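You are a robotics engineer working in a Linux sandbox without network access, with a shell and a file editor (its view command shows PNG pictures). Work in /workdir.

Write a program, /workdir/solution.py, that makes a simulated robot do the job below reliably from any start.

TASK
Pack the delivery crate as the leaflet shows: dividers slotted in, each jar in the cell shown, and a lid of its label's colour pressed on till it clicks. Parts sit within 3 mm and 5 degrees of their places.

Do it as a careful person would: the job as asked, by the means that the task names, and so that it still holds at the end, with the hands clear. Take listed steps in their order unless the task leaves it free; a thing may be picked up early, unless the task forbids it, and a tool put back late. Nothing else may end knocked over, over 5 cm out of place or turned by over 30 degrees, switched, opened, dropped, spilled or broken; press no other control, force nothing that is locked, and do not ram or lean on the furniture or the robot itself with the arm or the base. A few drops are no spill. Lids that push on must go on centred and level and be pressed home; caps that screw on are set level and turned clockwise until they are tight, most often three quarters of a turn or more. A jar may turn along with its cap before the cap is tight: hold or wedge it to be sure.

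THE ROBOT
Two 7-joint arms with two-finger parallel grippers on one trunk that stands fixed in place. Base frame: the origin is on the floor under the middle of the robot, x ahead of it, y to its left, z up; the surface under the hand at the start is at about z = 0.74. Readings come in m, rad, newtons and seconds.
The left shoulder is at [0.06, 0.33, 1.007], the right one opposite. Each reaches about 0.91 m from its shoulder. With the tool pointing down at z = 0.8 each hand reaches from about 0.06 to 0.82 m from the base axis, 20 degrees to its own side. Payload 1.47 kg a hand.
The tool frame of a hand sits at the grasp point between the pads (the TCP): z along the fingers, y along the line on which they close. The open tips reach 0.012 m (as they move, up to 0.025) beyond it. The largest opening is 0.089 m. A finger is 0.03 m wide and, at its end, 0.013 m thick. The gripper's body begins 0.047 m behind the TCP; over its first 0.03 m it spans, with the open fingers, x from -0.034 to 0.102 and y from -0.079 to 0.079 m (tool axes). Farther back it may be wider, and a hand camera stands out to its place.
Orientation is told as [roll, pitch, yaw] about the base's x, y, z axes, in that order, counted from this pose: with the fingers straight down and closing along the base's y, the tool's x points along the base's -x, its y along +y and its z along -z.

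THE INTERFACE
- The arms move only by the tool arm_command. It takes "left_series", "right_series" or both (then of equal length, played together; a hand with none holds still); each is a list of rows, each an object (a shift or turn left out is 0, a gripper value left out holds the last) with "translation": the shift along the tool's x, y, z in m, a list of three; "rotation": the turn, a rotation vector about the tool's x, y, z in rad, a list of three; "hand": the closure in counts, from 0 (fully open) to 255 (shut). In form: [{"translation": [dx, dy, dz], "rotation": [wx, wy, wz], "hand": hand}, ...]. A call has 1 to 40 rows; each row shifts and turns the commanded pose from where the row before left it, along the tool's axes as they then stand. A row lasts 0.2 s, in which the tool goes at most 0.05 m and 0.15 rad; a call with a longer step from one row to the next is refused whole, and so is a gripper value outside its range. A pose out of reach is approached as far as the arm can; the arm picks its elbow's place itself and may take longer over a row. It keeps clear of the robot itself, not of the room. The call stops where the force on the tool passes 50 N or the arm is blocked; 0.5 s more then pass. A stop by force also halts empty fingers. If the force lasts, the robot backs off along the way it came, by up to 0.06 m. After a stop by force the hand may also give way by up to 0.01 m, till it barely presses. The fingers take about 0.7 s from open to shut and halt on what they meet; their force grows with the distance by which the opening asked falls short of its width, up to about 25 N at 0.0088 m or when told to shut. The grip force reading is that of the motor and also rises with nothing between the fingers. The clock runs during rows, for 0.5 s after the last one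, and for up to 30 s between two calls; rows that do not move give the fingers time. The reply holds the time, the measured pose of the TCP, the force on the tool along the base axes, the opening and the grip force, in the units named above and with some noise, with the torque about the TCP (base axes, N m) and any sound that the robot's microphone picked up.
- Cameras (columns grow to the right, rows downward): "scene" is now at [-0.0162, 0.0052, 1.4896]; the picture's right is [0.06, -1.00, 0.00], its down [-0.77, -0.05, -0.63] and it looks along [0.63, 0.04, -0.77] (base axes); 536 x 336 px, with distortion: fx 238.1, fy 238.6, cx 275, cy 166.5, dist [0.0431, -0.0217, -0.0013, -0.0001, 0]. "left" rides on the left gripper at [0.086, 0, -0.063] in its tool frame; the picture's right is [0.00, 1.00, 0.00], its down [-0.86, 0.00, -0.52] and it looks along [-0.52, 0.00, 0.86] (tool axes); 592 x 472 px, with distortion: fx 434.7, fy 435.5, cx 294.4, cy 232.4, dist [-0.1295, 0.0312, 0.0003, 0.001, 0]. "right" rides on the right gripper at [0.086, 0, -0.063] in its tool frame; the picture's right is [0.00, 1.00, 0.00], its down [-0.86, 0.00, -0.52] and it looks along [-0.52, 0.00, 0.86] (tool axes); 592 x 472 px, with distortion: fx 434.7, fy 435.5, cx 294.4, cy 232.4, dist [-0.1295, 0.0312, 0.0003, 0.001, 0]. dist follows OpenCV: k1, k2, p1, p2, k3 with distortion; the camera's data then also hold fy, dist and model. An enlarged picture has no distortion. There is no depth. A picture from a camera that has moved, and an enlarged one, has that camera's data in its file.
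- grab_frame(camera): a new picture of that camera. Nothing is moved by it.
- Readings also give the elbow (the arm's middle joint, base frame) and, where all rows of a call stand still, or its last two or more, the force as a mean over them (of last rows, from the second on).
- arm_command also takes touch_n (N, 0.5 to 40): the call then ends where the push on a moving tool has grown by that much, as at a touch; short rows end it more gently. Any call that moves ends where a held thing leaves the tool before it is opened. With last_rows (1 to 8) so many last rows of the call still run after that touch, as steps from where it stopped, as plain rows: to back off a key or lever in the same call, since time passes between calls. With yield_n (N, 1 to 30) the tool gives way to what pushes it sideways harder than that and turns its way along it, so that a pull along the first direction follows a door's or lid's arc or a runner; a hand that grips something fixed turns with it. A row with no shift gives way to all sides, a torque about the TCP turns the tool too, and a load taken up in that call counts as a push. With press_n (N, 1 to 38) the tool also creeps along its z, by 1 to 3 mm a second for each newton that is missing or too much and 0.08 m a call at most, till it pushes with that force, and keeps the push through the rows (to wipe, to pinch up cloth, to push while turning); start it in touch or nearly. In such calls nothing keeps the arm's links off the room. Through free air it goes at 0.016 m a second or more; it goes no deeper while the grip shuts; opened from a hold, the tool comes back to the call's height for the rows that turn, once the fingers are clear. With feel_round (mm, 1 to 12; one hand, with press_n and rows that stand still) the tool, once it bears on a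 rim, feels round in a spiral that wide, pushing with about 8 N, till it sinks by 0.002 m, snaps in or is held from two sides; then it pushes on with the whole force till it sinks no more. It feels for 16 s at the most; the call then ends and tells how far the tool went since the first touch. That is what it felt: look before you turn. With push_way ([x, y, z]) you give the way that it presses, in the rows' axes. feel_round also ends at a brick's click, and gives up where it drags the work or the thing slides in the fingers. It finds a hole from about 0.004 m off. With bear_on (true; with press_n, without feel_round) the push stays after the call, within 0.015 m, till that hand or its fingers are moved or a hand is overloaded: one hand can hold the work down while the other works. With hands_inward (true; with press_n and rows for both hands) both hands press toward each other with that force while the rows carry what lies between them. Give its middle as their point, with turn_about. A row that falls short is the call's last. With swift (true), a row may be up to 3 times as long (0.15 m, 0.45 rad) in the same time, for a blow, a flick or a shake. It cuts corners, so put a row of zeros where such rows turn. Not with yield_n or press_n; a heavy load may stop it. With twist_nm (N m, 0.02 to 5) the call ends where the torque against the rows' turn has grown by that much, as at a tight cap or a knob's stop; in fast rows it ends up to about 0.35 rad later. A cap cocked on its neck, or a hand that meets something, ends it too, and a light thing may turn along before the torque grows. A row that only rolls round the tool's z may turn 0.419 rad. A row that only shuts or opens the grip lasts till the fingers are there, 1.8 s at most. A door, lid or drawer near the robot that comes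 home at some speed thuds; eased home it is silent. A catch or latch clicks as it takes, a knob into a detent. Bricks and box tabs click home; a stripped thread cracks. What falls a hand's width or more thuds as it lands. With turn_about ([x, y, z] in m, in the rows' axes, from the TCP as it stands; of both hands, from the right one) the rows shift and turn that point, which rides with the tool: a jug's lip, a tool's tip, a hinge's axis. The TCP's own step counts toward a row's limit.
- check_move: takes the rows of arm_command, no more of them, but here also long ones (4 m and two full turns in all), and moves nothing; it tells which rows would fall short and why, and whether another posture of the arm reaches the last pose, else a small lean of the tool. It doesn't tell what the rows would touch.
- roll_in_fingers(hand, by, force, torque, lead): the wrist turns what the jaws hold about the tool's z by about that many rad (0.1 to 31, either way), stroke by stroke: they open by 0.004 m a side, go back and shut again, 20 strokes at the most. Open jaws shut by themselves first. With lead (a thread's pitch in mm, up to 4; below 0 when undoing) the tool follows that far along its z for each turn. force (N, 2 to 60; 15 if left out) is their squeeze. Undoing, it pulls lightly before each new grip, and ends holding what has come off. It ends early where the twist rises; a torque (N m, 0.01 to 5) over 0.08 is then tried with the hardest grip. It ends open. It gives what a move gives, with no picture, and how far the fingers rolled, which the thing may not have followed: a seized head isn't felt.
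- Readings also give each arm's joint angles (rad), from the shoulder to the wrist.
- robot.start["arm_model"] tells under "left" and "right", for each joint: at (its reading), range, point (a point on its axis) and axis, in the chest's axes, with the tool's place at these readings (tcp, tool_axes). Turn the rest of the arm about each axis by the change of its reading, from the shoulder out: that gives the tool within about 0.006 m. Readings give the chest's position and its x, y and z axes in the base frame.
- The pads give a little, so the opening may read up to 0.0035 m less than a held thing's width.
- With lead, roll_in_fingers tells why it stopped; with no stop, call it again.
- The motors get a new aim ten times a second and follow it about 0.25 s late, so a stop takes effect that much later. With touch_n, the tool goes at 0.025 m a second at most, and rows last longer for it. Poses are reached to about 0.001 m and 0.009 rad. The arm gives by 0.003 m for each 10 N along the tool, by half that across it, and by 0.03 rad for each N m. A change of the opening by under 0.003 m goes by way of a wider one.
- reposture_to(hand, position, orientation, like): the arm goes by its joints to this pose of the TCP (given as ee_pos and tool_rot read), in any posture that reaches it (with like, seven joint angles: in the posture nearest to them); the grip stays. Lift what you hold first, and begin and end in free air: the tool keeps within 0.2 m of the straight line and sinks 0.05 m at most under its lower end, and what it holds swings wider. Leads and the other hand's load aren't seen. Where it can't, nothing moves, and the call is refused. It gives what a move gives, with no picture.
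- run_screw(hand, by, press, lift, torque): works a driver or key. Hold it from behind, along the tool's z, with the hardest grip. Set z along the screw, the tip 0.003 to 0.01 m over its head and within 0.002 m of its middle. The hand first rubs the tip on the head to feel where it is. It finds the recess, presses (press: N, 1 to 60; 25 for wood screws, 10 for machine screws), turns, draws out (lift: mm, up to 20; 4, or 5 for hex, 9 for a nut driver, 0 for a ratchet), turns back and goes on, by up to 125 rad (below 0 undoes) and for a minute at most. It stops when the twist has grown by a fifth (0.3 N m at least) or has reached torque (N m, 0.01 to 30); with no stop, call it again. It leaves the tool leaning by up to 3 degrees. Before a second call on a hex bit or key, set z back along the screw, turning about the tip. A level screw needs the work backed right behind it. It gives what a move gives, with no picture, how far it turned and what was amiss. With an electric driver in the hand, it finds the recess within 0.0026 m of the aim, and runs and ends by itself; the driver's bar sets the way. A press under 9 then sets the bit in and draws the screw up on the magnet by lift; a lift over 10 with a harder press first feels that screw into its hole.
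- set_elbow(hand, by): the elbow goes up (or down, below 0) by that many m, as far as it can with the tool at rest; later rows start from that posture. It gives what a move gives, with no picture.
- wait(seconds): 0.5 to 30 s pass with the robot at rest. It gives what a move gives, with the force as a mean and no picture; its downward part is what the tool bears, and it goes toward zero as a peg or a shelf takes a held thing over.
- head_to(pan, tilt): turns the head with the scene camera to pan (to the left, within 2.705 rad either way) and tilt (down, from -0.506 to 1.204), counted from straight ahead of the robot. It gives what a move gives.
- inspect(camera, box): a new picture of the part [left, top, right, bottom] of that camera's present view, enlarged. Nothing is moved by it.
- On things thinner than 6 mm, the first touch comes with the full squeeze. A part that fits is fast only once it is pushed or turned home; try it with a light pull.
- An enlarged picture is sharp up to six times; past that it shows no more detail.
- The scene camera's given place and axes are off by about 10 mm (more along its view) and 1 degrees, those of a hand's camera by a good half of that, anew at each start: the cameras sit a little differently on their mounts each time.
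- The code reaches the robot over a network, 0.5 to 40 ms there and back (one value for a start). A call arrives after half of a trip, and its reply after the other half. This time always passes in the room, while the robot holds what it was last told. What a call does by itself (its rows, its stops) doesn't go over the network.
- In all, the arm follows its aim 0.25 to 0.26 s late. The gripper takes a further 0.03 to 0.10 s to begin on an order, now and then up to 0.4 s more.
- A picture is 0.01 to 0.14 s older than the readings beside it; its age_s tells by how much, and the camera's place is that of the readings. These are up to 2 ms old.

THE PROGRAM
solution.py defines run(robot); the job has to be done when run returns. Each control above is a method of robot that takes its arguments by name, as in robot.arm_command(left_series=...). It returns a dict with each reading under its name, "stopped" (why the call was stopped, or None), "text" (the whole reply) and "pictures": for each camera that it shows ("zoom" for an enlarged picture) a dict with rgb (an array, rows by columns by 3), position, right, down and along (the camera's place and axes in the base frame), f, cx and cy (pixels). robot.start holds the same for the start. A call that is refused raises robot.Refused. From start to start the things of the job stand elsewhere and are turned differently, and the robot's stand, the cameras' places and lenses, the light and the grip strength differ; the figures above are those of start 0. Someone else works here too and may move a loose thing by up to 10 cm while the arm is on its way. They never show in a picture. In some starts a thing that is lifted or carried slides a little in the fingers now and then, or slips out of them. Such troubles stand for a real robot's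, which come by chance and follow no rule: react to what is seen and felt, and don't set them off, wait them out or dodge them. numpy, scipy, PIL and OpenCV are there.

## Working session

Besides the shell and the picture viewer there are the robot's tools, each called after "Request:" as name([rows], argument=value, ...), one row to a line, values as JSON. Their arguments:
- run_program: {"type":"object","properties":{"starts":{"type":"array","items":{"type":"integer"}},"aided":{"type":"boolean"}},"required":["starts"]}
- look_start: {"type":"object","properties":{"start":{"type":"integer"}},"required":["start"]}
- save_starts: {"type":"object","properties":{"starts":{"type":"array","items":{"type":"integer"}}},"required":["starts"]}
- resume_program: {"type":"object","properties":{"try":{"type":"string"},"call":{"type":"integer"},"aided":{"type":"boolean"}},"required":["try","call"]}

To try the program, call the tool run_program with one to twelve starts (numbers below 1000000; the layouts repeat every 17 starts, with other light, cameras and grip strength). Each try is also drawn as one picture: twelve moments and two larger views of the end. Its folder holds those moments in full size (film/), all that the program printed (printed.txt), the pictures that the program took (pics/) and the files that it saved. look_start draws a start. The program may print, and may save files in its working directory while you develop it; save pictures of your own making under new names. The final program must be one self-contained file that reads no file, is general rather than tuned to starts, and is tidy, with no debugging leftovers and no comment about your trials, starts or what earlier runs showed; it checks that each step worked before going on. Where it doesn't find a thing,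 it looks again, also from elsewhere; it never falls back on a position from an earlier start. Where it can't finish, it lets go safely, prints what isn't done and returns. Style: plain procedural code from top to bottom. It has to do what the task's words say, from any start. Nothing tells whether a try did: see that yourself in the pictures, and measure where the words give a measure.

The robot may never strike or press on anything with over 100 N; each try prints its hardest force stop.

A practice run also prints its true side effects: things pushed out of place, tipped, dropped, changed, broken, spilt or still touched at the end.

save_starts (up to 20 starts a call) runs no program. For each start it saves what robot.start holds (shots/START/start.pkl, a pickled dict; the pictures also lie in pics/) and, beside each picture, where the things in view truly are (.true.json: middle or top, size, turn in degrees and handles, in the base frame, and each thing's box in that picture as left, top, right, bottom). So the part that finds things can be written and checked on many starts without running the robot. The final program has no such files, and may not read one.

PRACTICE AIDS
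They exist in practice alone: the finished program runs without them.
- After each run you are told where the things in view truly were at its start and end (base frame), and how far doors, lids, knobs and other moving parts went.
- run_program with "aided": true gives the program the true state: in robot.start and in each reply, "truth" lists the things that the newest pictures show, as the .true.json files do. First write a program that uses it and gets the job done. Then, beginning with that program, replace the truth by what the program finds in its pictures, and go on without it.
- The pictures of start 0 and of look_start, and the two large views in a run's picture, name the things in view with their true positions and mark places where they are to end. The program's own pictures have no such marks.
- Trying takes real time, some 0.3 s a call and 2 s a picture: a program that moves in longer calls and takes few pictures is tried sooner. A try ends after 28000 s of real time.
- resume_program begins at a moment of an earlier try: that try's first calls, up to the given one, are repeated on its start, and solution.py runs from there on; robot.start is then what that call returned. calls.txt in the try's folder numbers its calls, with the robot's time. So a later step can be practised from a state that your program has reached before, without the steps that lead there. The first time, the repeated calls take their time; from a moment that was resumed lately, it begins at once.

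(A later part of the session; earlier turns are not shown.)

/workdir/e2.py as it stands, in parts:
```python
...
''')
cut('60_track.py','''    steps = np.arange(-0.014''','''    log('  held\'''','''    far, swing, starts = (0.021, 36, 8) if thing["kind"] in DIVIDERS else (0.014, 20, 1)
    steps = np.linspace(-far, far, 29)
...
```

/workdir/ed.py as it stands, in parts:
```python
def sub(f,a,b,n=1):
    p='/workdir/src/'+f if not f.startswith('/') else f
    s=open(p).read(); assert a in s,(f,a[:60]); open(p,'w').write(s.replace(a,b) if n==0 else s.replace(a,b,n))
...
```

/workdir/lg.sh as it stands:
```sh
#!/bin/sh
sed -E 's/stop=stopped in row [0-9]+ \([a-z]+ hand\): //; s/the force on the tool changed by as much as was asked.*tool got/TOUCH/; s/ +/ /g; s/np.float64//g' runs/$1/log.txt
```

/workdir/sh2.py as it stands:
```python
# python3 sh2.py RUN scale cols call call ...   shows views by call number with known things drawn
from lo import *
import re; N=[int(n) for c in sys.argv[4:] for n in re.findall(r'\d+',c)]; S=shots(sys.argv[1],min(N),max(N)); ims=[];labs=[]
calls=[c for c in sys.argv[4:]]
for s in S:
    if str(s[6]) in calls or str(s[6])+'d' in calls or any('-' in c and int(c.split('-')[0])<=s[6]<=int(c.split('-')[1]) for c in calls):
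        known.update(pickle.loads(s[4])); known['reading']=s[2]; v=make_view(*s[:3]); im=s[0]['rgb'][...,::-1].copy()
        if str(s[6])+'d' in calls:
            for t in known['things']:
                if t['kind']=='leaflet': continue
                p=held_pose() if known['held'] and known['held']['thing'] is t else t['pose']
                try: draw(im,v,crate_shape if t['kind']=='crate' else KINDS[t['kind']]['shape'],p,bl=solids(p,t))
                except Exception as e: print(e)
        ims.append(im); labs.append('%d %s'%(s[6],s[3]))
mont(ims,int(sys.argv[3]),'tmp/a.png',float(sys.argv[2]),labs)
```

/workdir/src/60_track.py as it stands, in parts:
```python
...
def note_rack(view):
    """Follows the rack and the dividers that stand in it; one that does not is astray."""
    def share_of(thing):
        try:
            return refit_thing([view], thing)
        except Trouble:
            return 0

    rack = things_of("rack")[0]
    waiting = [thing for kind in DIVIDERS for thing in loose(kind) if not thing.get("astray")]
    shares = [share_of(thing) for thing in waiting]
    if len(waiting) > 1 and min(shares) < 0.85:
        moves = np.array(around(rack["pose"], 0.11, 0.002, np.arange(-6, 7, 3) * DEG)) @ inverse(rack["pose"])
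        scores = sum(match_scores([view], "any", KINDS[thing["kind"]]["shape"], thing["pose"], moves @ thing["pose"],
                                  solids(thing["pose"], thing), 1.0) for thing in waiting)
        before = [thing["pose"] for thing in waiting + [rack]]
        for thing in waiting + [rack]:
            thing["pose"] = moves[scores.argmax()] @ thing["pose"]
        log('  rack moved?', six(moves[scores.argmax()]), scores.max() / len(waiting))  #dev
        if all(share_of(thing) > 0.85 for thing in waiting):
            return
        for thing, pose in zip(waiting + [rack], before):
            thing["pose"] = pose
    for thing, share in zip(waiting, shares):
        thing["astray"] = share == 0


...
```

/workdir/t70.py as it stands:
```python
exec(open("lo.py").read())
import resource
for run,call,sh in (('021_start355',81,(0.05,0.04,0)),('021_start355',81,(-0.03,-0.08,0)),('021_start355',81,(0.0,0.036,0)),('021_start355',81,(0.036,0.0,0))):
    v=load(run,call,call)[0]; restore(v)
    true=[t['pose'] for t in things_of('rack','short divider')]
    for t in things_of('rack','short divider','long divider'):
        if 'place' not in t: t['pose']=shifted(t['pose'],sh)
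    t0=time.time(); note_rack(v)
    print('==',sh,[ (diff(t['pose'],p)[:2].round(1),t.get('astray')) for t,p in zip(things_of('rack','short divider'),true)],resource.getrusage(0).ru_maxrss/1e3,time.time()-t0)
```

```bash
cd /workdir && cat > e6.py <<'EOF'
from ed import *
sub('60_track.py','''    """Follows the rack and the dividers that stand in it; one that does not is astray."""''','''    """Follows the rack by the dividers that stand in it."""''')
sub('60_track.py','''    shares = [share_of(thing) for thing in waiting]
    if len(waiting) > 1 and min(shares) < 0.85:''','''    if sum(share_of(thing) < 0.85 for thing in waiting) > 1:''')
sub('60_track.py','''        if all(share_of(thing) > 0.85 for thing in waiting):
            return
        for thing, pose in zip(waiting + [rack], before):
            thing["pose"] = pose
    for thing, share in zip(waiting, shares):
        thing["astray"] = share == 0
''','''        if any(share_of(thing) < 0.85 for thing in waiting):
            for thing, pose in zip(waiting + [rack], before):
                thing["pose"] = pose
''')
EOF
python3 e6.py; python3 t70.py | grep -E "==|rack"; for r in 7 14; do echo == $r; ./lg.sh 024_start$r | grep -vE "found (lid|jar)|tray |  crate|short \[| at 0|floor|stray places" | tac | sed '/JOB/q' | tac | cut -c1-150; done
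```

```text
  rack moved? [-50. -40.  -0.   0.   0.   0.] 0.8954589380393991
== (0.05, 0.04, 0) [(array([ 0.2, -0. ]), None), (array([0.2, 0.1]), None), (array([ 0.2, -0. ]), None), (array([0., 0.]), None)] 163.604 15.063171148300171
  rack moved? [30. 80. -0.  0.  0.  0.] 0.904761507125223
== (-0.03, -0.08, 0) [(array([ 0.2, -0. ]), None), (array([0.2, 0.1]), None), (array([ 0.2, -0. ]), None), (array([0., 0.]), None)] 163.604 17.75205397605896
  rack moved? [  0. -36.   0.   0.   0.   0.] 0.865784201490504
== (0.0, 0.036, 0) [(array([ 0.2, -0. ]), None), (array([0.2, 0.1]), None), (array([ 0.2, -0. ]), None), (array([0., 0.]), None)] 163.604 14.985260248184204
  rack moved? [-36.   0.   0.   0.   0.   0.] 0.9145893503133742
== (0.036, 0.0, 0) [(array([ 0.2, -0. ]), None), (array([0.2, 0.1]), None), (array([ 0.2, -0. ]), None), (array([0., 0.]), None)] 163.604 17.17099690437317
== 7
 884.0 #335 JOB 3s
 905.3 #345 grasp short divider None left [717.84 84.42 790.15] lean 5 yaw 90 room 6.2
 931.7 #352 shut [ 0.15 -0.09 0.53] stop=None F=[-0.02, 0.08, 0.08] T=[0.01, -0.02, -0.01] w=6.1 g=27 
 936.0 #355 DROP at top [-0.01 0. -0.02]
 939.3 #356 SLIP short divider [713.54 51.94 826.14 0.09 -0.09 -89.9 ] stop=None F=[-0.06, -0.09, 0.05] T=[0.02, -0.01, 0.0] w=0.0 g=22 
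 939.3 #356 TROUBLE it slipped out of the fingers None 
 948.0 #361 crate [-0.38 -0.03 -0. ] [0.96]
1009.2 #381 shove short divider [715.49 47.36 755.69 -26.59 26.48 -87.16] [-1. 0. 0.] 0.07800000000000001 left [762.39 47.37 777.09] 14.32394487827058
1036.4 #386 from [-0.08 0.19 0.33]
1041.3 #387 shoved [-57.38 -0.41 0.03] stopped in row 22 (left hand): TOUCH
1066.5 #400 grasp short divider None left [683.88 77.54 788.72] lean 10 yaw 86 room 3.1
1093.1 #407 shut [-0.32 0.08 1.17] stop=None F=[0.12, 0.15, 0.42] T=[0.02, 0.03, -0.08] w=6.0 g=27 
1099.2 #411 stay [0.71] -0.35
1099.2 #411 moved [ 2.66 25.83 14.38 5.21 -0.54 -0.03] [0.64] [0.71] -0.17
1099.2 #411 moved [-0.43 -4.27 -3.21 -2.01 0.21 0.01] [0.84] [0.64] -0.19
1099.2 #411 held [23. 0.02 11.41 0. -2.98 -0. ] [0.84]
1105.9 #412 TROUBLE there is no room for the hand None 
1109.0 #414 crate [-1.62 0.49 0.68] [0.98]
1109.0 #414 aside [648.08 49.06 745.96 0.01 -0.02 -90.03]
1115.4 #416 down [-0.23 -1.7 70.8 -0.27 -0.27 -0.26] True False ol got F=[-0.7, 0.1, -1.4] T=[0.05, -0.01, 0.03] w=6.0 g=27 
1115.4 #416 TROUBLE it did not come to stand where it should stopped in row 11 (left hand): TOUCH 
1123.8 #421 crate [-0.03 -0.01 0. ] [0.95]
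1123.8 #421 aside [684.08 49.04 745.97 0.01 -0.02 -90.03]
1130.2 #423 down [-0.03 -0.88 70.48 0.07 -0.16 -0.21] True False ool got F=[0.8, 1.3, 0.0] T=[-0.01, -0.04, 0.02] w=6.0 g=27 
1130.2 #423 TROUBLE it did not come to stand where it should stopped in row 10 (left hand): TOUCH 
1135.7 #426 crate [-0.04 0.01 0.01] [0.95]
1135.7 #426 TROUBLE the short divider cannot be passed to the other hand None 
1135.7 #427 crate [0.04 0.01 0. ] [0.95]
1135.7 #427 TROUBLE the short divider cannot be passed to the other hand None 
1135.7 #428 crate [-0. -0. -0.] [0.95]
1135.7 #428 TROUBLE the short divider cannot be passed to the other hand None 
== 14
1157.9 #410 JOB 2s
1180.7 #422 grasp short divider None left [654.28 77.88 788.86] lean 35 yaw 94 room 1.1
1211.5 #431 shut [2.34 1.1 2.6 ] stop=None F=[2.11, 0.48, 0.91] T=[0.04, -0.14, 0.06] w=5.9 g=27 
1211.5 #431 TROUBLE the fingers did not close on the short divider None 
1219.5 #435 crate [-3.88 -0.41 1.12] [0.95]
1283.7 #457 grasp short divider None right [638.64 -77.49 789.37] lean 25 yaw -84 room 2.1
1305.6 #462 TROUBLE the fingers met something stopped in row 9 (right hand): TOUCH 
1312.0 #465 crate [-0.01 0.04 0.01] [0.94]
1373.5 #489 grasp short divider None left [623.17 69.33 789.39] lean 30 yaw 96 room 1.1
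1400.5 #495 TROUBLE the fingers met something stopped in row 7 (left hand): TOUCH 
1407.0 #498 crate [ 0. -0.04 -0. ] [0.94]
1490.5 #525 TROUBLE there is no way to grip the short divider None 
1516.7 #528 crate [0. 0.04 0.01] [0.94]
1581.0 #549 TROUBLE there is no way to grip the short divider None 
1609.5 #554 crate [-0.05 -0.21 -0.01] [0.94]
1670.3 #575 TROUBLE there is no way to grip the short divider None 
1694.3 #578 crate [0.01 0.18 0.02] [0.95]
1766.2 #600 TROUBLE there is no way to grip the short divider None 
```

```bash
cd /workdir && ./lg.sh 024_start7 | grep -E " stray" | tail -6 | cut -c1-160; python3 sh2.py 024_start7 0.8 3 378d 379d 395d 396d 398d 411d 414d 426d 2>&1 | grep -v shape
```

```text
 905.3 #345 stray short divider [717.75 49.24 745.94 0.07 -0.25 -90.15] [0.91 0.9 0.87 0.95 0.86] 0.90
 970.1 #374 stray places short divider [729. 47.] [336. 6.] [729. 46.] [729. 33.] [333. 18.] [834. 506.] [714. 52.]
1009.2 #381 stray short divider [ 738.77 47.6 790.85 108.02 -108.01 -32.84] [0.46 0.73 0.71 0.74] 0.66
1009.2 #381 stray short divider [715.49 47.36 755.69 -26.59 26.48 -87.16] [0.72 0.74 0.97 0.89] 0.83
1066.5 #400 stray short divider [681.87 44.66 787.75 126.05 117.94 9.98] [0.84 0.81 0.79 0.83 0.65] 0.78
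1066.5 #400 stray short divider [688.92 44.12 746.35 -7.81 -7.28 85.96] [0.94 0.91 0.9 0.94 0.68] 0.87
```

View /workdir/tmp/a.png

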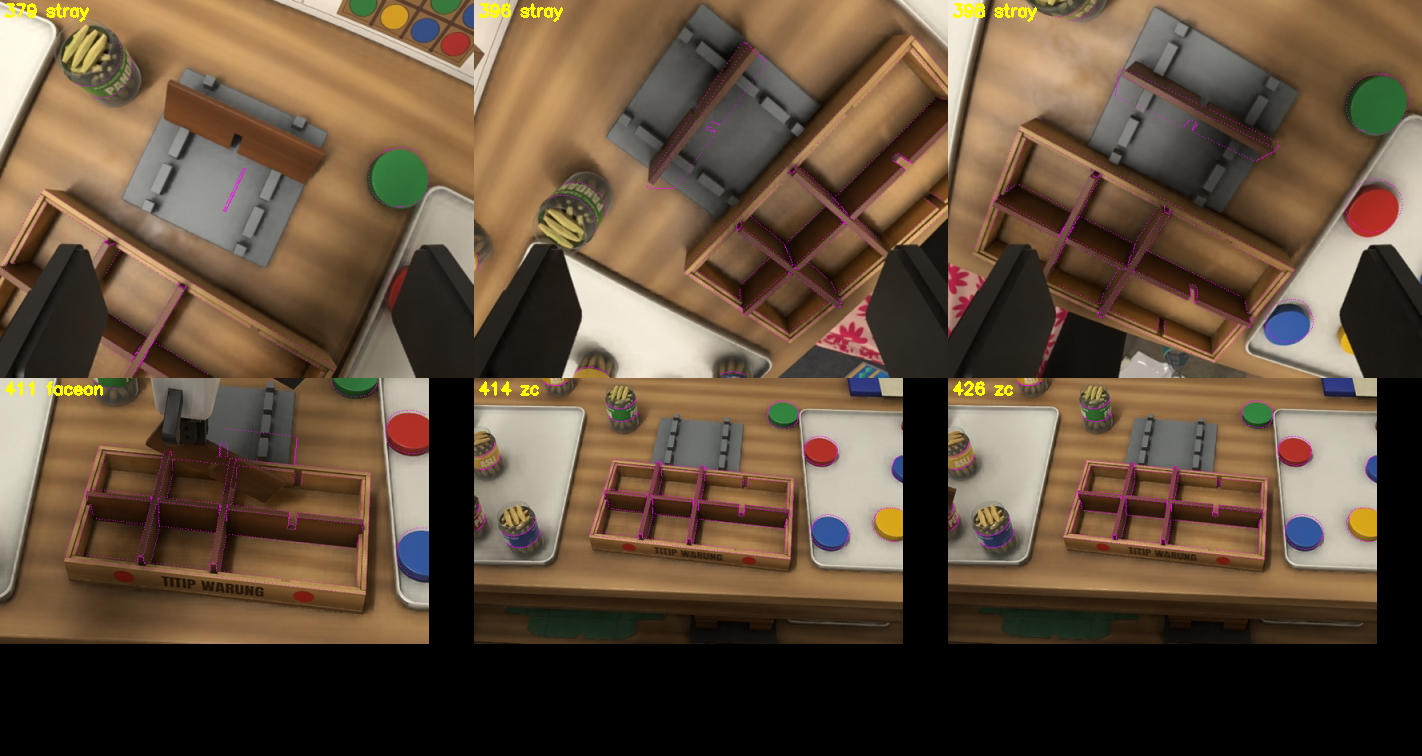

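```bash
cd /workdir && for f in runs/02[0-4]_*/log.txt; do grep -A6 "   stay" $f | grep -E "stay|moved|held" | sed -E 's/ +/ /g' | awk -v f=$f '{ if ($3=="held") {print substr(f,6,13), last, $0; last=""} else last=$NF }'; done | cut -c1-130 | sort -k2 -n | head -30; for f in runs/02[0-4]_*/log.txt; do grep "   stay" $f; done | wc -l
```

```text
024_start7/lo -0.19 1099.2 #411 held [23. 0.02 11.41 0. -2.98 -0. ] [0.84]
022_start11/l 0.05 1232.7 #468 held [ 0.14 0. 0.17 0. -0.1 0. ] [1.]
022_start11/l 0.06 1198.0 #451 held [ 1.35 0.02 20.91 0. -0.35 0. ] [0.97]
022_start11/l 0.06 1268.8 #488 held [ 0.18 -0. -0.25 -0. 0.27 -0. ] [0.97]
022_start1/lo 0.07 1103.1 #403 held [ 7.17 -0.02 9.72 -0.2 2.5 0.11] [0.64 0.97]
022_start11/l 0.09 1301.5 #507 held [ 1.46 -0.04 -2.56 -0. 0.94 -0.02] [0.73]
024_start13/l 0.09  918.8 #361 held [-0.18 -0.04 1.32 -0. -0.3 -0.01] [1.]
022_start13/l 0.12  688.0 #238 held [-0.85 -0. 0.62 -0. 0.21 -0. ] [1.]
022_start5/lo 0.16 1122.0 #447 held [-0.2 0.01 0.37 0. -0.09 0.01] [1.]
024_start13/l 0.16  698.7 #269 held [ 0.63 0. 0.46 0. -0.24 -0. ] [0.97]
022_start1/lo 0.17  461.7 #174 held [ 1.83 0. -3.08 -0. -3.07 0.01] [0.84]
022_start13/l 0.17  890.9 #324 held [ 1.42 0.01 0.53 0. -0.25 -0.01] [1.]
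022_start5/lo 0.17  924.8 #342 held [-1.56 -0.02 2.25 -0. 1.61 0.01] [1.]
022_start5/lo 0.17 1021.9 #394 held [-0.1 0. -0.06 0. -0.02 0.01] [1.]
022_start11/l 0.18  332.4 #122 held [ 0.88 -0.03 1.33 -0.01 -0.19 0.02] [1.]
022_start13/l 0.18  924.2 #340 held [ 0.01 0. -0.16 0. -0.06 -0.01] [0.86]
022_start5/lo 0.18 1052.1 #409 held [-0. -0.01 -0.89 -0. -0.11 0. ] [1.]
022_start5/lo 0.18 1153.1 #463 held [-0.02 -0.02 -1.23 -0. 0.04 -0. ] [1.]
024_start13/l 0.18  521.8 #194 held [-0.24 0. 0.27 -0. 0.25 -0. ] [0.85]
022_start1/lo 0.19  691.3 #261 held [-0.06 0.01 0.6 0. 0.08 0.01] [1.]
022_start11/l 0.19  534.8 #204 held [-0.19 -0.02 1.47 -0. 0.09 0. ] [0.95]
022_start1/lo 0.20 1143.7 #414 held [-5.45 -0.02 -7.01 -0.02 -2.32 0.03] [0.93]
022_start11/l 0.20 1329.7 #523 held [ -6.12 0. -22.01 0.01 6.35 -0. ] [0.92]
022_start10/l 0.21  897.3 #362 held [ 0.5 -0.02 1.31 -0. -0.07 0.01] [1.]
022_start5/lo 0.22  990.2 #378 held [-0.02 0.01 0.85 0. -0.69 0.01] [1.]
022_start5/lo 0.22 1084.8 #427 held [ 0.19 0.01 0.7 0. -0.18 0. ] [1.]
022_start5/lo 0.22 1185.6 #481 held [ 0.22 0.01 0.79 0. -0.17 0. ] [1.]
024_start6/lo 0.22 1323.0 #488 held [-0.31 -0.03 0.11 -0. -1.5 0. ] [0.95]
022_start16/l 0.23 1275.5 #438 held [-0.55 -0.03 1.42 -0. -0.24 -0.02] [1.]
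022_start16/l 0.24  467.1 #153 held [ 0.44 1.32 0.4 0.01 0.16 -0.4 ] [0.77 0.83]
111
```

```bash
cd /workdir; wc -l src/*.py; cat build.sh; cat src/80_run.py
```

```text
   152 src/10_base.py
   133 src/20_pictures.py
   149 src/30_fit.py
   140 src/35_shapes.py
   226 src/40_find.py
   319 src/45_plan.py
   182 src/50_motion.py
   179 src/60_track.py
   119 src/62_stray.py
   155 src/65_survey.py
   237 src/70_take.py
   122 src/75_put.py
   145 src/80_run.py
  2258 total
#!/bin/sh
# ./build.sh [extra main]  = dev build;  ./build.sh final = without the dev lines
cd /workdir
if [ "$1" = final ]; then cat src/*.py | grep -v '#dev$' > solution.py; else cat src/*.py dev.py $1 > solution.py; fi
python3 -m py_compile solution.py
# ---------------------------------------------------------------- the job

def back_off(robot):
    """After a step that failed, opens empty fingers that are shut and lifts the hands over everything."""
    for hand in SIDE:
        lowest = apply(held_pose(), KINDS[known["held"]["thing"]["kind"]]["points"])[:, 2].min() if holds(hand) else tool_of(hand)[2, 3] - 0.025
        if not holds(hand) and known["reading"][hand + "_grip_force"] > 10:
            set_opening(robot, hand, known["reading"][hand + "_width"] + 0.012)
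        if lowest < TABLE + RISE - 0.01:
            lift(robot, hand, TABLE + RISE - lowest)


def forget_failures():
    """Clears the notes of what did not work: parts tried, places searched, spots unfit to stand on, touches and missed poses."""
    known.update(tried=[], sought=[], unfit=[], felt=[], missed={hand: [] for hand in SIDE})


def keep_trying(robot, step, tries):
    """Does a step till it works; it is told how often it has failed."""
    for attempt in range(tries):
        try:
            if attempt:
                back_off(robot)
            return step(robot, attempt)
        except Trouble as trouble:
            log('TROUBLE', trouble, known["reading"]["stopped"], known["heard"][-20:])  #dev
            reason = trouble
    raise reason


def fetch(robot, kind, colour, goal):
    """Gets a part into a hand that holds it the right way for putting it at the goal."""
    for _ in range(5):
        if not known["held"]:
            pick(robot, kind, colour, goal)
        if tipping(tool_for(goal)) < (KINDS[kind]["lean"] + 4) * DEG and choose_placing(goal) is not None:
            return
        spot = free_spot(goal)
        if spot is None:
            hand_over(robot)
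        else:
            set_aside(robot, spot)
    raise Trouble("no grasp reaches its place")


def pack(robot, attempt, kind, colour, place):
    """Brings one part to its place in the crate and makes sure that it sits there."""
    thing = next((thing for thing in packed(kind) if thing["place"] is place), None)
    if thing is None and not loose(kind, colour) and attempt > 2:
        known["things"].append({"kind": kind, "colour": colour, "pose": known["crate"]["pose"], "astray": True})
    if attempt:
        survey(robot, attempt - 1)
    if thing is None or is_held(thing):
        if not known["held"] and not loose(kind, colour):
            raise Trouble(f"no loose {kind} for it is in sight")
        fetch(robot, kind, colour, jar_under(place)["pose"] @ frame(UP * LID_SEAT) if kind == "lid" else known["crate"]["pose"] @ place)
        known["hand"], thing = known["held"]["hand"], known["held"]["thing"]
        if kind in DIVIDERS:
            slot_in(robot, place, attempt > 0)
        elif kind == "jar" or "place" in thing:
            stand_in(robot, place)
        else:
            press_on(robot, place, attempt > 0)
    try:
        confirm(robot, known["hand"], thing)
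    except Trouble:
        # A jar or divider that fails its check twice is taken out again like any stray part.
        thing["doubted"] = not thing.get("doubted")
        if not thing["doubted"] and kind != "lid" and not is_held(thing):
            del thing["place"]
            thing["astray"] = True
        raise
    forget_failures()


def leaflet_steps():
    """The parts in the leaflet's order, as (name, kind, colour, place in the crate)."""
    steps = [("the long divider", "long divider", None, flat(0, 0, CRATE_FLOOR))]
    steps += [(f"short divider {k + 1}", "short divider", None, flat((k - 1) * PITCH, 0, CRATE_FLOOR, np.pi / 2)) for k in range(3)]
    for row, name in enumerate(("back", "front")):
        cells = [(known["plan"][4 * row + k], flat((k - 1.5) * PITCH, (0.5 - row) * PITCH, CRATE_FLOOR)) for k in range(4)]
        # Each hand begins with the cell farthest from it: the jars come from the left, the lids from the right.
        cells.sort(key=lambda cell: (known["crate"]["pose"] @ cell[1])[1, 3])
        steps += [(f"the {name} row's {colour} jar", "jar", colour, place) for colour, place in cells]
        steps += [(f"the {name} row's {colour} lid", "lid", colour, shifted(place, UP * LID_SEAT)) for colour, place in cells[::-1]]
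    return steps


def check_all(robot, attempt):
    """Looks over the packed crate once more, and sees to every lid that is not plainly in its place."""
    park(robot, *SIDE)
    known['tag'] = 'end'  #dev
    seek_crate(middle_zoom(robot, known["crate"]["pose"][1, 3]))
    view = crate_zoom(robot)
    refit_crate([view])
    for lid in packed("lid"):
        refit_thing([view], lid)
        log('FINAL', lid["colour"], six(inverse(known["crate"]["pose"] @ lid["place"]) @ lid["pose"])[:3])  #dev
    for lid in packed("lid"):
        if misplacement(lid)[0] > 0.0022:
            confirm(robot, known["hand"], lid)


def withdraw(robot, attempt):
    """Puts back what is still held and parks both hands."""
    back_off(robot)
    if known["held"]:
        hand, origin = known["held"]["hand"], known["held"]["from"]
        if attempt == 0:
            origin = origin @ carry(robot, origin)
        lower(robot, hand, tool_for(origin)[2, 3] - 0.02, 3, 0.002)
        let_go(robot)
    park(robot, *SIDE)


def run(robot):
    robot = Spy(robot)  #dev
    crate = {"kind": "crate", "pose": np.eye(4)}
    known.update(reading=robot.start, heard="", held=None, hand="right", crate=crate, things=[crate],
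                 offset={hand: np.zeros(6) for hand in SIDE}, mount={camera: np.zeros(6) for camera in CAMERAS},
                 balance={camera: np.ones(3) for camera in CAMERAS})
    forget_failures()
    for camera in CAMERAS:
        known["scene"] = make_view(robot.start["pictures"][camera], camera, robot.start)
    to_do = ["the dividers", "the jars", "the lids"]
    try:
        keep_trying(robot, withdraw, 2)
        for step in (measure_crate, read_leaflet, find_dividers, find_parts):
            keep_trying(robot, step, 5)
        steps = leaflet_steps()
        to_do = [step[0] for step in steps] + ["the last check"]
        for _, kind, colour, place in steps:
            checkpoint(len(to_do))  #dev
            keep_trying(robot, functools.partial(pack, kind=kind, colour=colour, place=place), 7)
            to_do.pop(0)
        keep_trying(robot, check_all, 3)
        print("The crate is packed.")
    except Trouble as trouble:
        print(f"Stopped because {trouble}. Not done: {', '.join(to_do)}.")
    finally:  #dev
        dump()  #dev
    try:
        keep_trying(robot, withdraw, 3)
    except Trouble as trouble:
        print(f"The hands are not parked because {trouble}.")
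```

```bash
cd /workdir; cat src/60_track.py
```

```text
# ---------------------------------------------------------------- keeping track of things
# A thing is a dict with its kind and pose, its colour if it has one, and its place in the crate once it is packed.
# A part that has fallen or is not where it was is marked as astray.

def things_of(*kinds):
    return [thing for thing in known["things"] if thing["kind"] in kinds]


def loose(kind, colour=None):
    return [thing for thing in things_of(kind) if thing.get("colour") == colour and "place" not in thing]


def packed(kind):
    return [thing for thing in things_of(kind) if "place" in thing]


def among(thing, things):
    return any(thing is other for other in things)


def is_held(thing):
    return known["held"] is not None and known["held"]["thing"] is thing


def boxes_of(thing):
    return [] if thing.get("astray") else KINDS[thing["kind"]]["boxes"](held_pose() if is_held(thing) else thing["pose"])


def solids(near, skip=None):
    """The boxes of the known things round a pose, which may hide what is there."""
    return [one for thing in known["things"] if thing is not skip and (near is None or is_held(thing) or apart(thing["pose"], near) < 0.2)
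            for one in boxes_of(thing)]


def in_crate(points):
    return (np.abs(apply(inverse(known["crate"]["pose"]), points)[..., :2]) < (CRATE_L / 2, CRATE_W / 2)).all(-1)


def move_thing(moved, pose):
    """Notes a thing's new pose; what is packed goes with the crate."""
    change = pose @ inverse(moved["pose"])
    for thing in known["things"]:
        if thing is moved or (moved is known["crate"] and "place" in thing):
            thing["pose"] = change @ thing["pose"]


def refit_crate(views):
    """Follows a small shift of the crate; the views must show it about where it was."""
    def lids_agree(pose):
        # Little shows of a full crate, but its lids have to move with it.
        return sum(match_scores(views, lid["colour"], lid_shape, lid["pose"], [pose @ inverse(crate["pose"]) @ lid["pose"]], gap=2.5)[0]
                   for lid in packed("lid")) / 8

    crate = known["crate"]
    pose, shares = follow(views, "wood", crate_shape, crate["pose"], ON_TABLE, solids(crate["pose"], crate),
                          around(crate["pose"], 0.012, 0.002), 1.5, bonus=lids_agree)
    log('  crate', diff(pose, crate["pose"])[[0, 1, 5]], np.array(shares))  #dev
    if max(shares) < 0.55:
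        raise Trouble("the crate is not where it was")
    move_thing(crate, pose)


def seek_crate(view):
    """Finds the crate again, wherever it has been moved."""
    try:
        refit_crate([view])
    except Trouble:
        pose, before = find_crate(view)[0], known["crate"]["pose"]
        move_thing(known["crate"], pose @ flat(0, 0, 0, 0 if pose[:3, 0] @ before[:3, 0] > 0 else np.pi))
        log('  CRATE NOW', six(known["crate"]["pose"]))  #dev
        refit_crate([view])


def refit_trays(views):
    """Measures the trays' rims more finely where the views show enough of them."""
    for tray in things_of("tray"):
        pose, shares = refit(views, "glass", tray_shape, tray["pose"], ON_TABLE, solids(None), (8, 4, 2, 1.5))
        if max(shares) > 0.5:
            log('  tray', diff(pose, tray["pose"])[[0, 1, 5]], np.array(shares))  #dev
            tray["pose"] = pose


def refit_thing(views, thing, search=0.012):
    """Measures a standing part, which the views must show about where it was, and returns the share of its edges that fit."""
    kind, pose, inside = thing["kind"], thing["pose"], "place" in thing
    name, shape, blockers = thing.get("colour", "any"), KINDS[kind]["shape"], solids(pose, thing)
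    if kind in ROUND:
        if inside and kind == "jar":
            # In the crate's shade the shiny label loses its colour.
            name, shape = "glass", jar_shape
        tilt = 0.05 if kind == "lid" and not inside else 1e-4
        spread = [0.004, 0.004, 1e-4 if inside else 0.002, tilt, tilt, 1e-4]
    else:
        spread, search = [0.002, 0.002, 0.0002, 0.003, 0.004 if inside else 0.001, 0.01], 0.003
    pose, shares = follow(views, name, shape, pose, spread, blockers, around(pose, search, search / 14), 1.2 if name == "glass" else 2.5)
    log('  thing', kind, diff(pose, thing["pose"]), np.array(shares), 'z %.1f' % (pose[2, 3] * 1e3))  #dev
    if max(shares) < (0.3 if name in COLOURS and kind == "jar" else 0.5 if kind in ROUND or views[0]["camera"] in SIDE else 0.72):
        raise Trouble(f"the {kind} is not where it was")
    thing["pose"] = pose
    return max(shares)


def refit_held(views):
    """Measures how the held thing sits in the fingers, between which it may have slid or swung."""
    held = known["held"]
    thing, tool = held["thing"], tool_of(held["hand"])
    pose, pads = tool @ held["hold"], tool @ frame(UP * 0.012)
    name, shape, blockers = thing.get("colour", "any"), KINDS[thing["kind"]]["shape"], solids(pose, thing)
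    # The crate behind a divider has edges that run the same way, so its colour has to count as well.
    far, swing, starts, weight = (0.021, 36, 8, 1) if thing["kind"] in DIVIDERS else (0.014, 20, 1, 0)
    steps = np.linspace(-far, far, 29)
    slid = [frame((x, 0, z)) @ turn for turn in [frame(axes=rot((0, angle * DEG, 0))) for angle in range(-swing, swing + 1, 2)]
            for x in steps for z in steps]
    best = follow(views, name, shape, pose, [0.003, 0.0003, 0.003, 0.002, 0.03, 0.003], blockers,
                  pads @ np.array(slid) @ inverse(pads) @ pose, 2.0, pads, starts, lambda pose: weight * on_colour(views, thing, pose))
    log('  held', six(inverse(pose) @ best[0]), np.array(best[1]))  #dev
    if max(best[1]) < 0.3:
        raise Trouble(f"the {thing['kind']} cannot be made out in the fingers")
    held["hold"] = inverse(tool) @ best[0]


def misplacement(thing):
    """How far a packed thing is from its place, and by what angle it is tilted or turned."""
    miss = inverse(known["crate"]["pose"] @ thing["place"]) @ thing["pose"]
    turn = 0 if thing["kind"] in ROUND else abs(wrap(yaw_of(miss), np.pi))
    return np.linalg.norm(miss[:3, 3]), max(tilt_of(miss), turn)


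def note_rack(view):
    """Follows the rack by the dividers that stand in it."""
    def share_of(thing):
        try:
            return refit_thing([view], thing)
        except Trouble:
            return 0

    rack = things_of("rack")[0]
    waiting = [thing for kind in DIVIDERS for thing in loose(kind) if not thing.get("astray")]
    if sum(share_of(thing) < 0.85 for thing in waiting) > 1:
        moves = np.array(around(rack["pose"], 0.11, 0.002, np.arange(-6, 7, 3) * DEG)) @ inverse(rack["pose"])
        scores = sum(match_scores([view], "any", KINDS[thing["kind"]]["shape"], thing["pose"], moves @ thing["pose"],
                                  solids(thing["pose"], thing), 1.0) for thing in waiting)
        before = [thing["pose"] for thing in waiting + [rack]]
        for thing in waiting + [rack]:
            thing["pose"] = moves[scores.argmax()] @ thing["pose"]
        log('  rack moved?', six(moves[scores.argmax()]), scores.max() / len(waiting))  #dev
        if any(share_of(thing) < 0.85 for thing in waiting):
            for thing, pose in zip(waiting + [rack], before):
                thing["pose"] = pose


def note_round(views):
    """Notes the loose jars and lids that the views show standing, and returns those that may be a stray one."""
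    unseen = [thing for thing in things_of(*ROUND) if "place" not in thing and not thing.get("astray")]
    crate, sightings = known["crate"]["pose"], []
    blockers = [one for thing in known["things"] if not among(thing, unseen) for one in boxes_of(thing)]
    blockers.append(box(crate, (-CRATE_L / 2, -CRATE_W / 2, 0), (CRATE_L / 2, CRATE_W / 2, CRATE_FLOOR + 0.002)))
    for kind in ROUND:
        new = []
        for colour, pose in find_round(views, kind, TABLE + TRAY_FLOOR / 2, blockers):
            old = [thing for thing in loose(kind, colour) if among(thing, unseen) and apart(thing["pose"], pose) < 0.03]
            if old:
                old[0]["pose"], unseen = pose, [thing for thing in unseen if thing is not old[0]]
            else:
                new.append({"kind": kind, "colour": colour, "pose": pose})
        for find in new:
            if any(apart(find["pose"], thing["pose"]) < 0.04 for thing in things_of(*ROUND) if not thing.get("astray") and not among(thing, unseen)):
                continue
            alike = [thing for thing in things_of(kind) if thing["colour"] == find["colour"]]
            moved = [thing for thing in alike if among(thing, unseen) and apart(thing["pose"], find["pose"]) < 0.12]
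            if any(thing.get("astray") for thing in alike):
                sightings.append(find)
            elif moved:
                moved[0]["pose"], unseen = find["pose"], [thing for thing in unseen if thing is not moved[0]]
            elif len(alike) < 2:
                known["things"].append(find)
    return sightings
```

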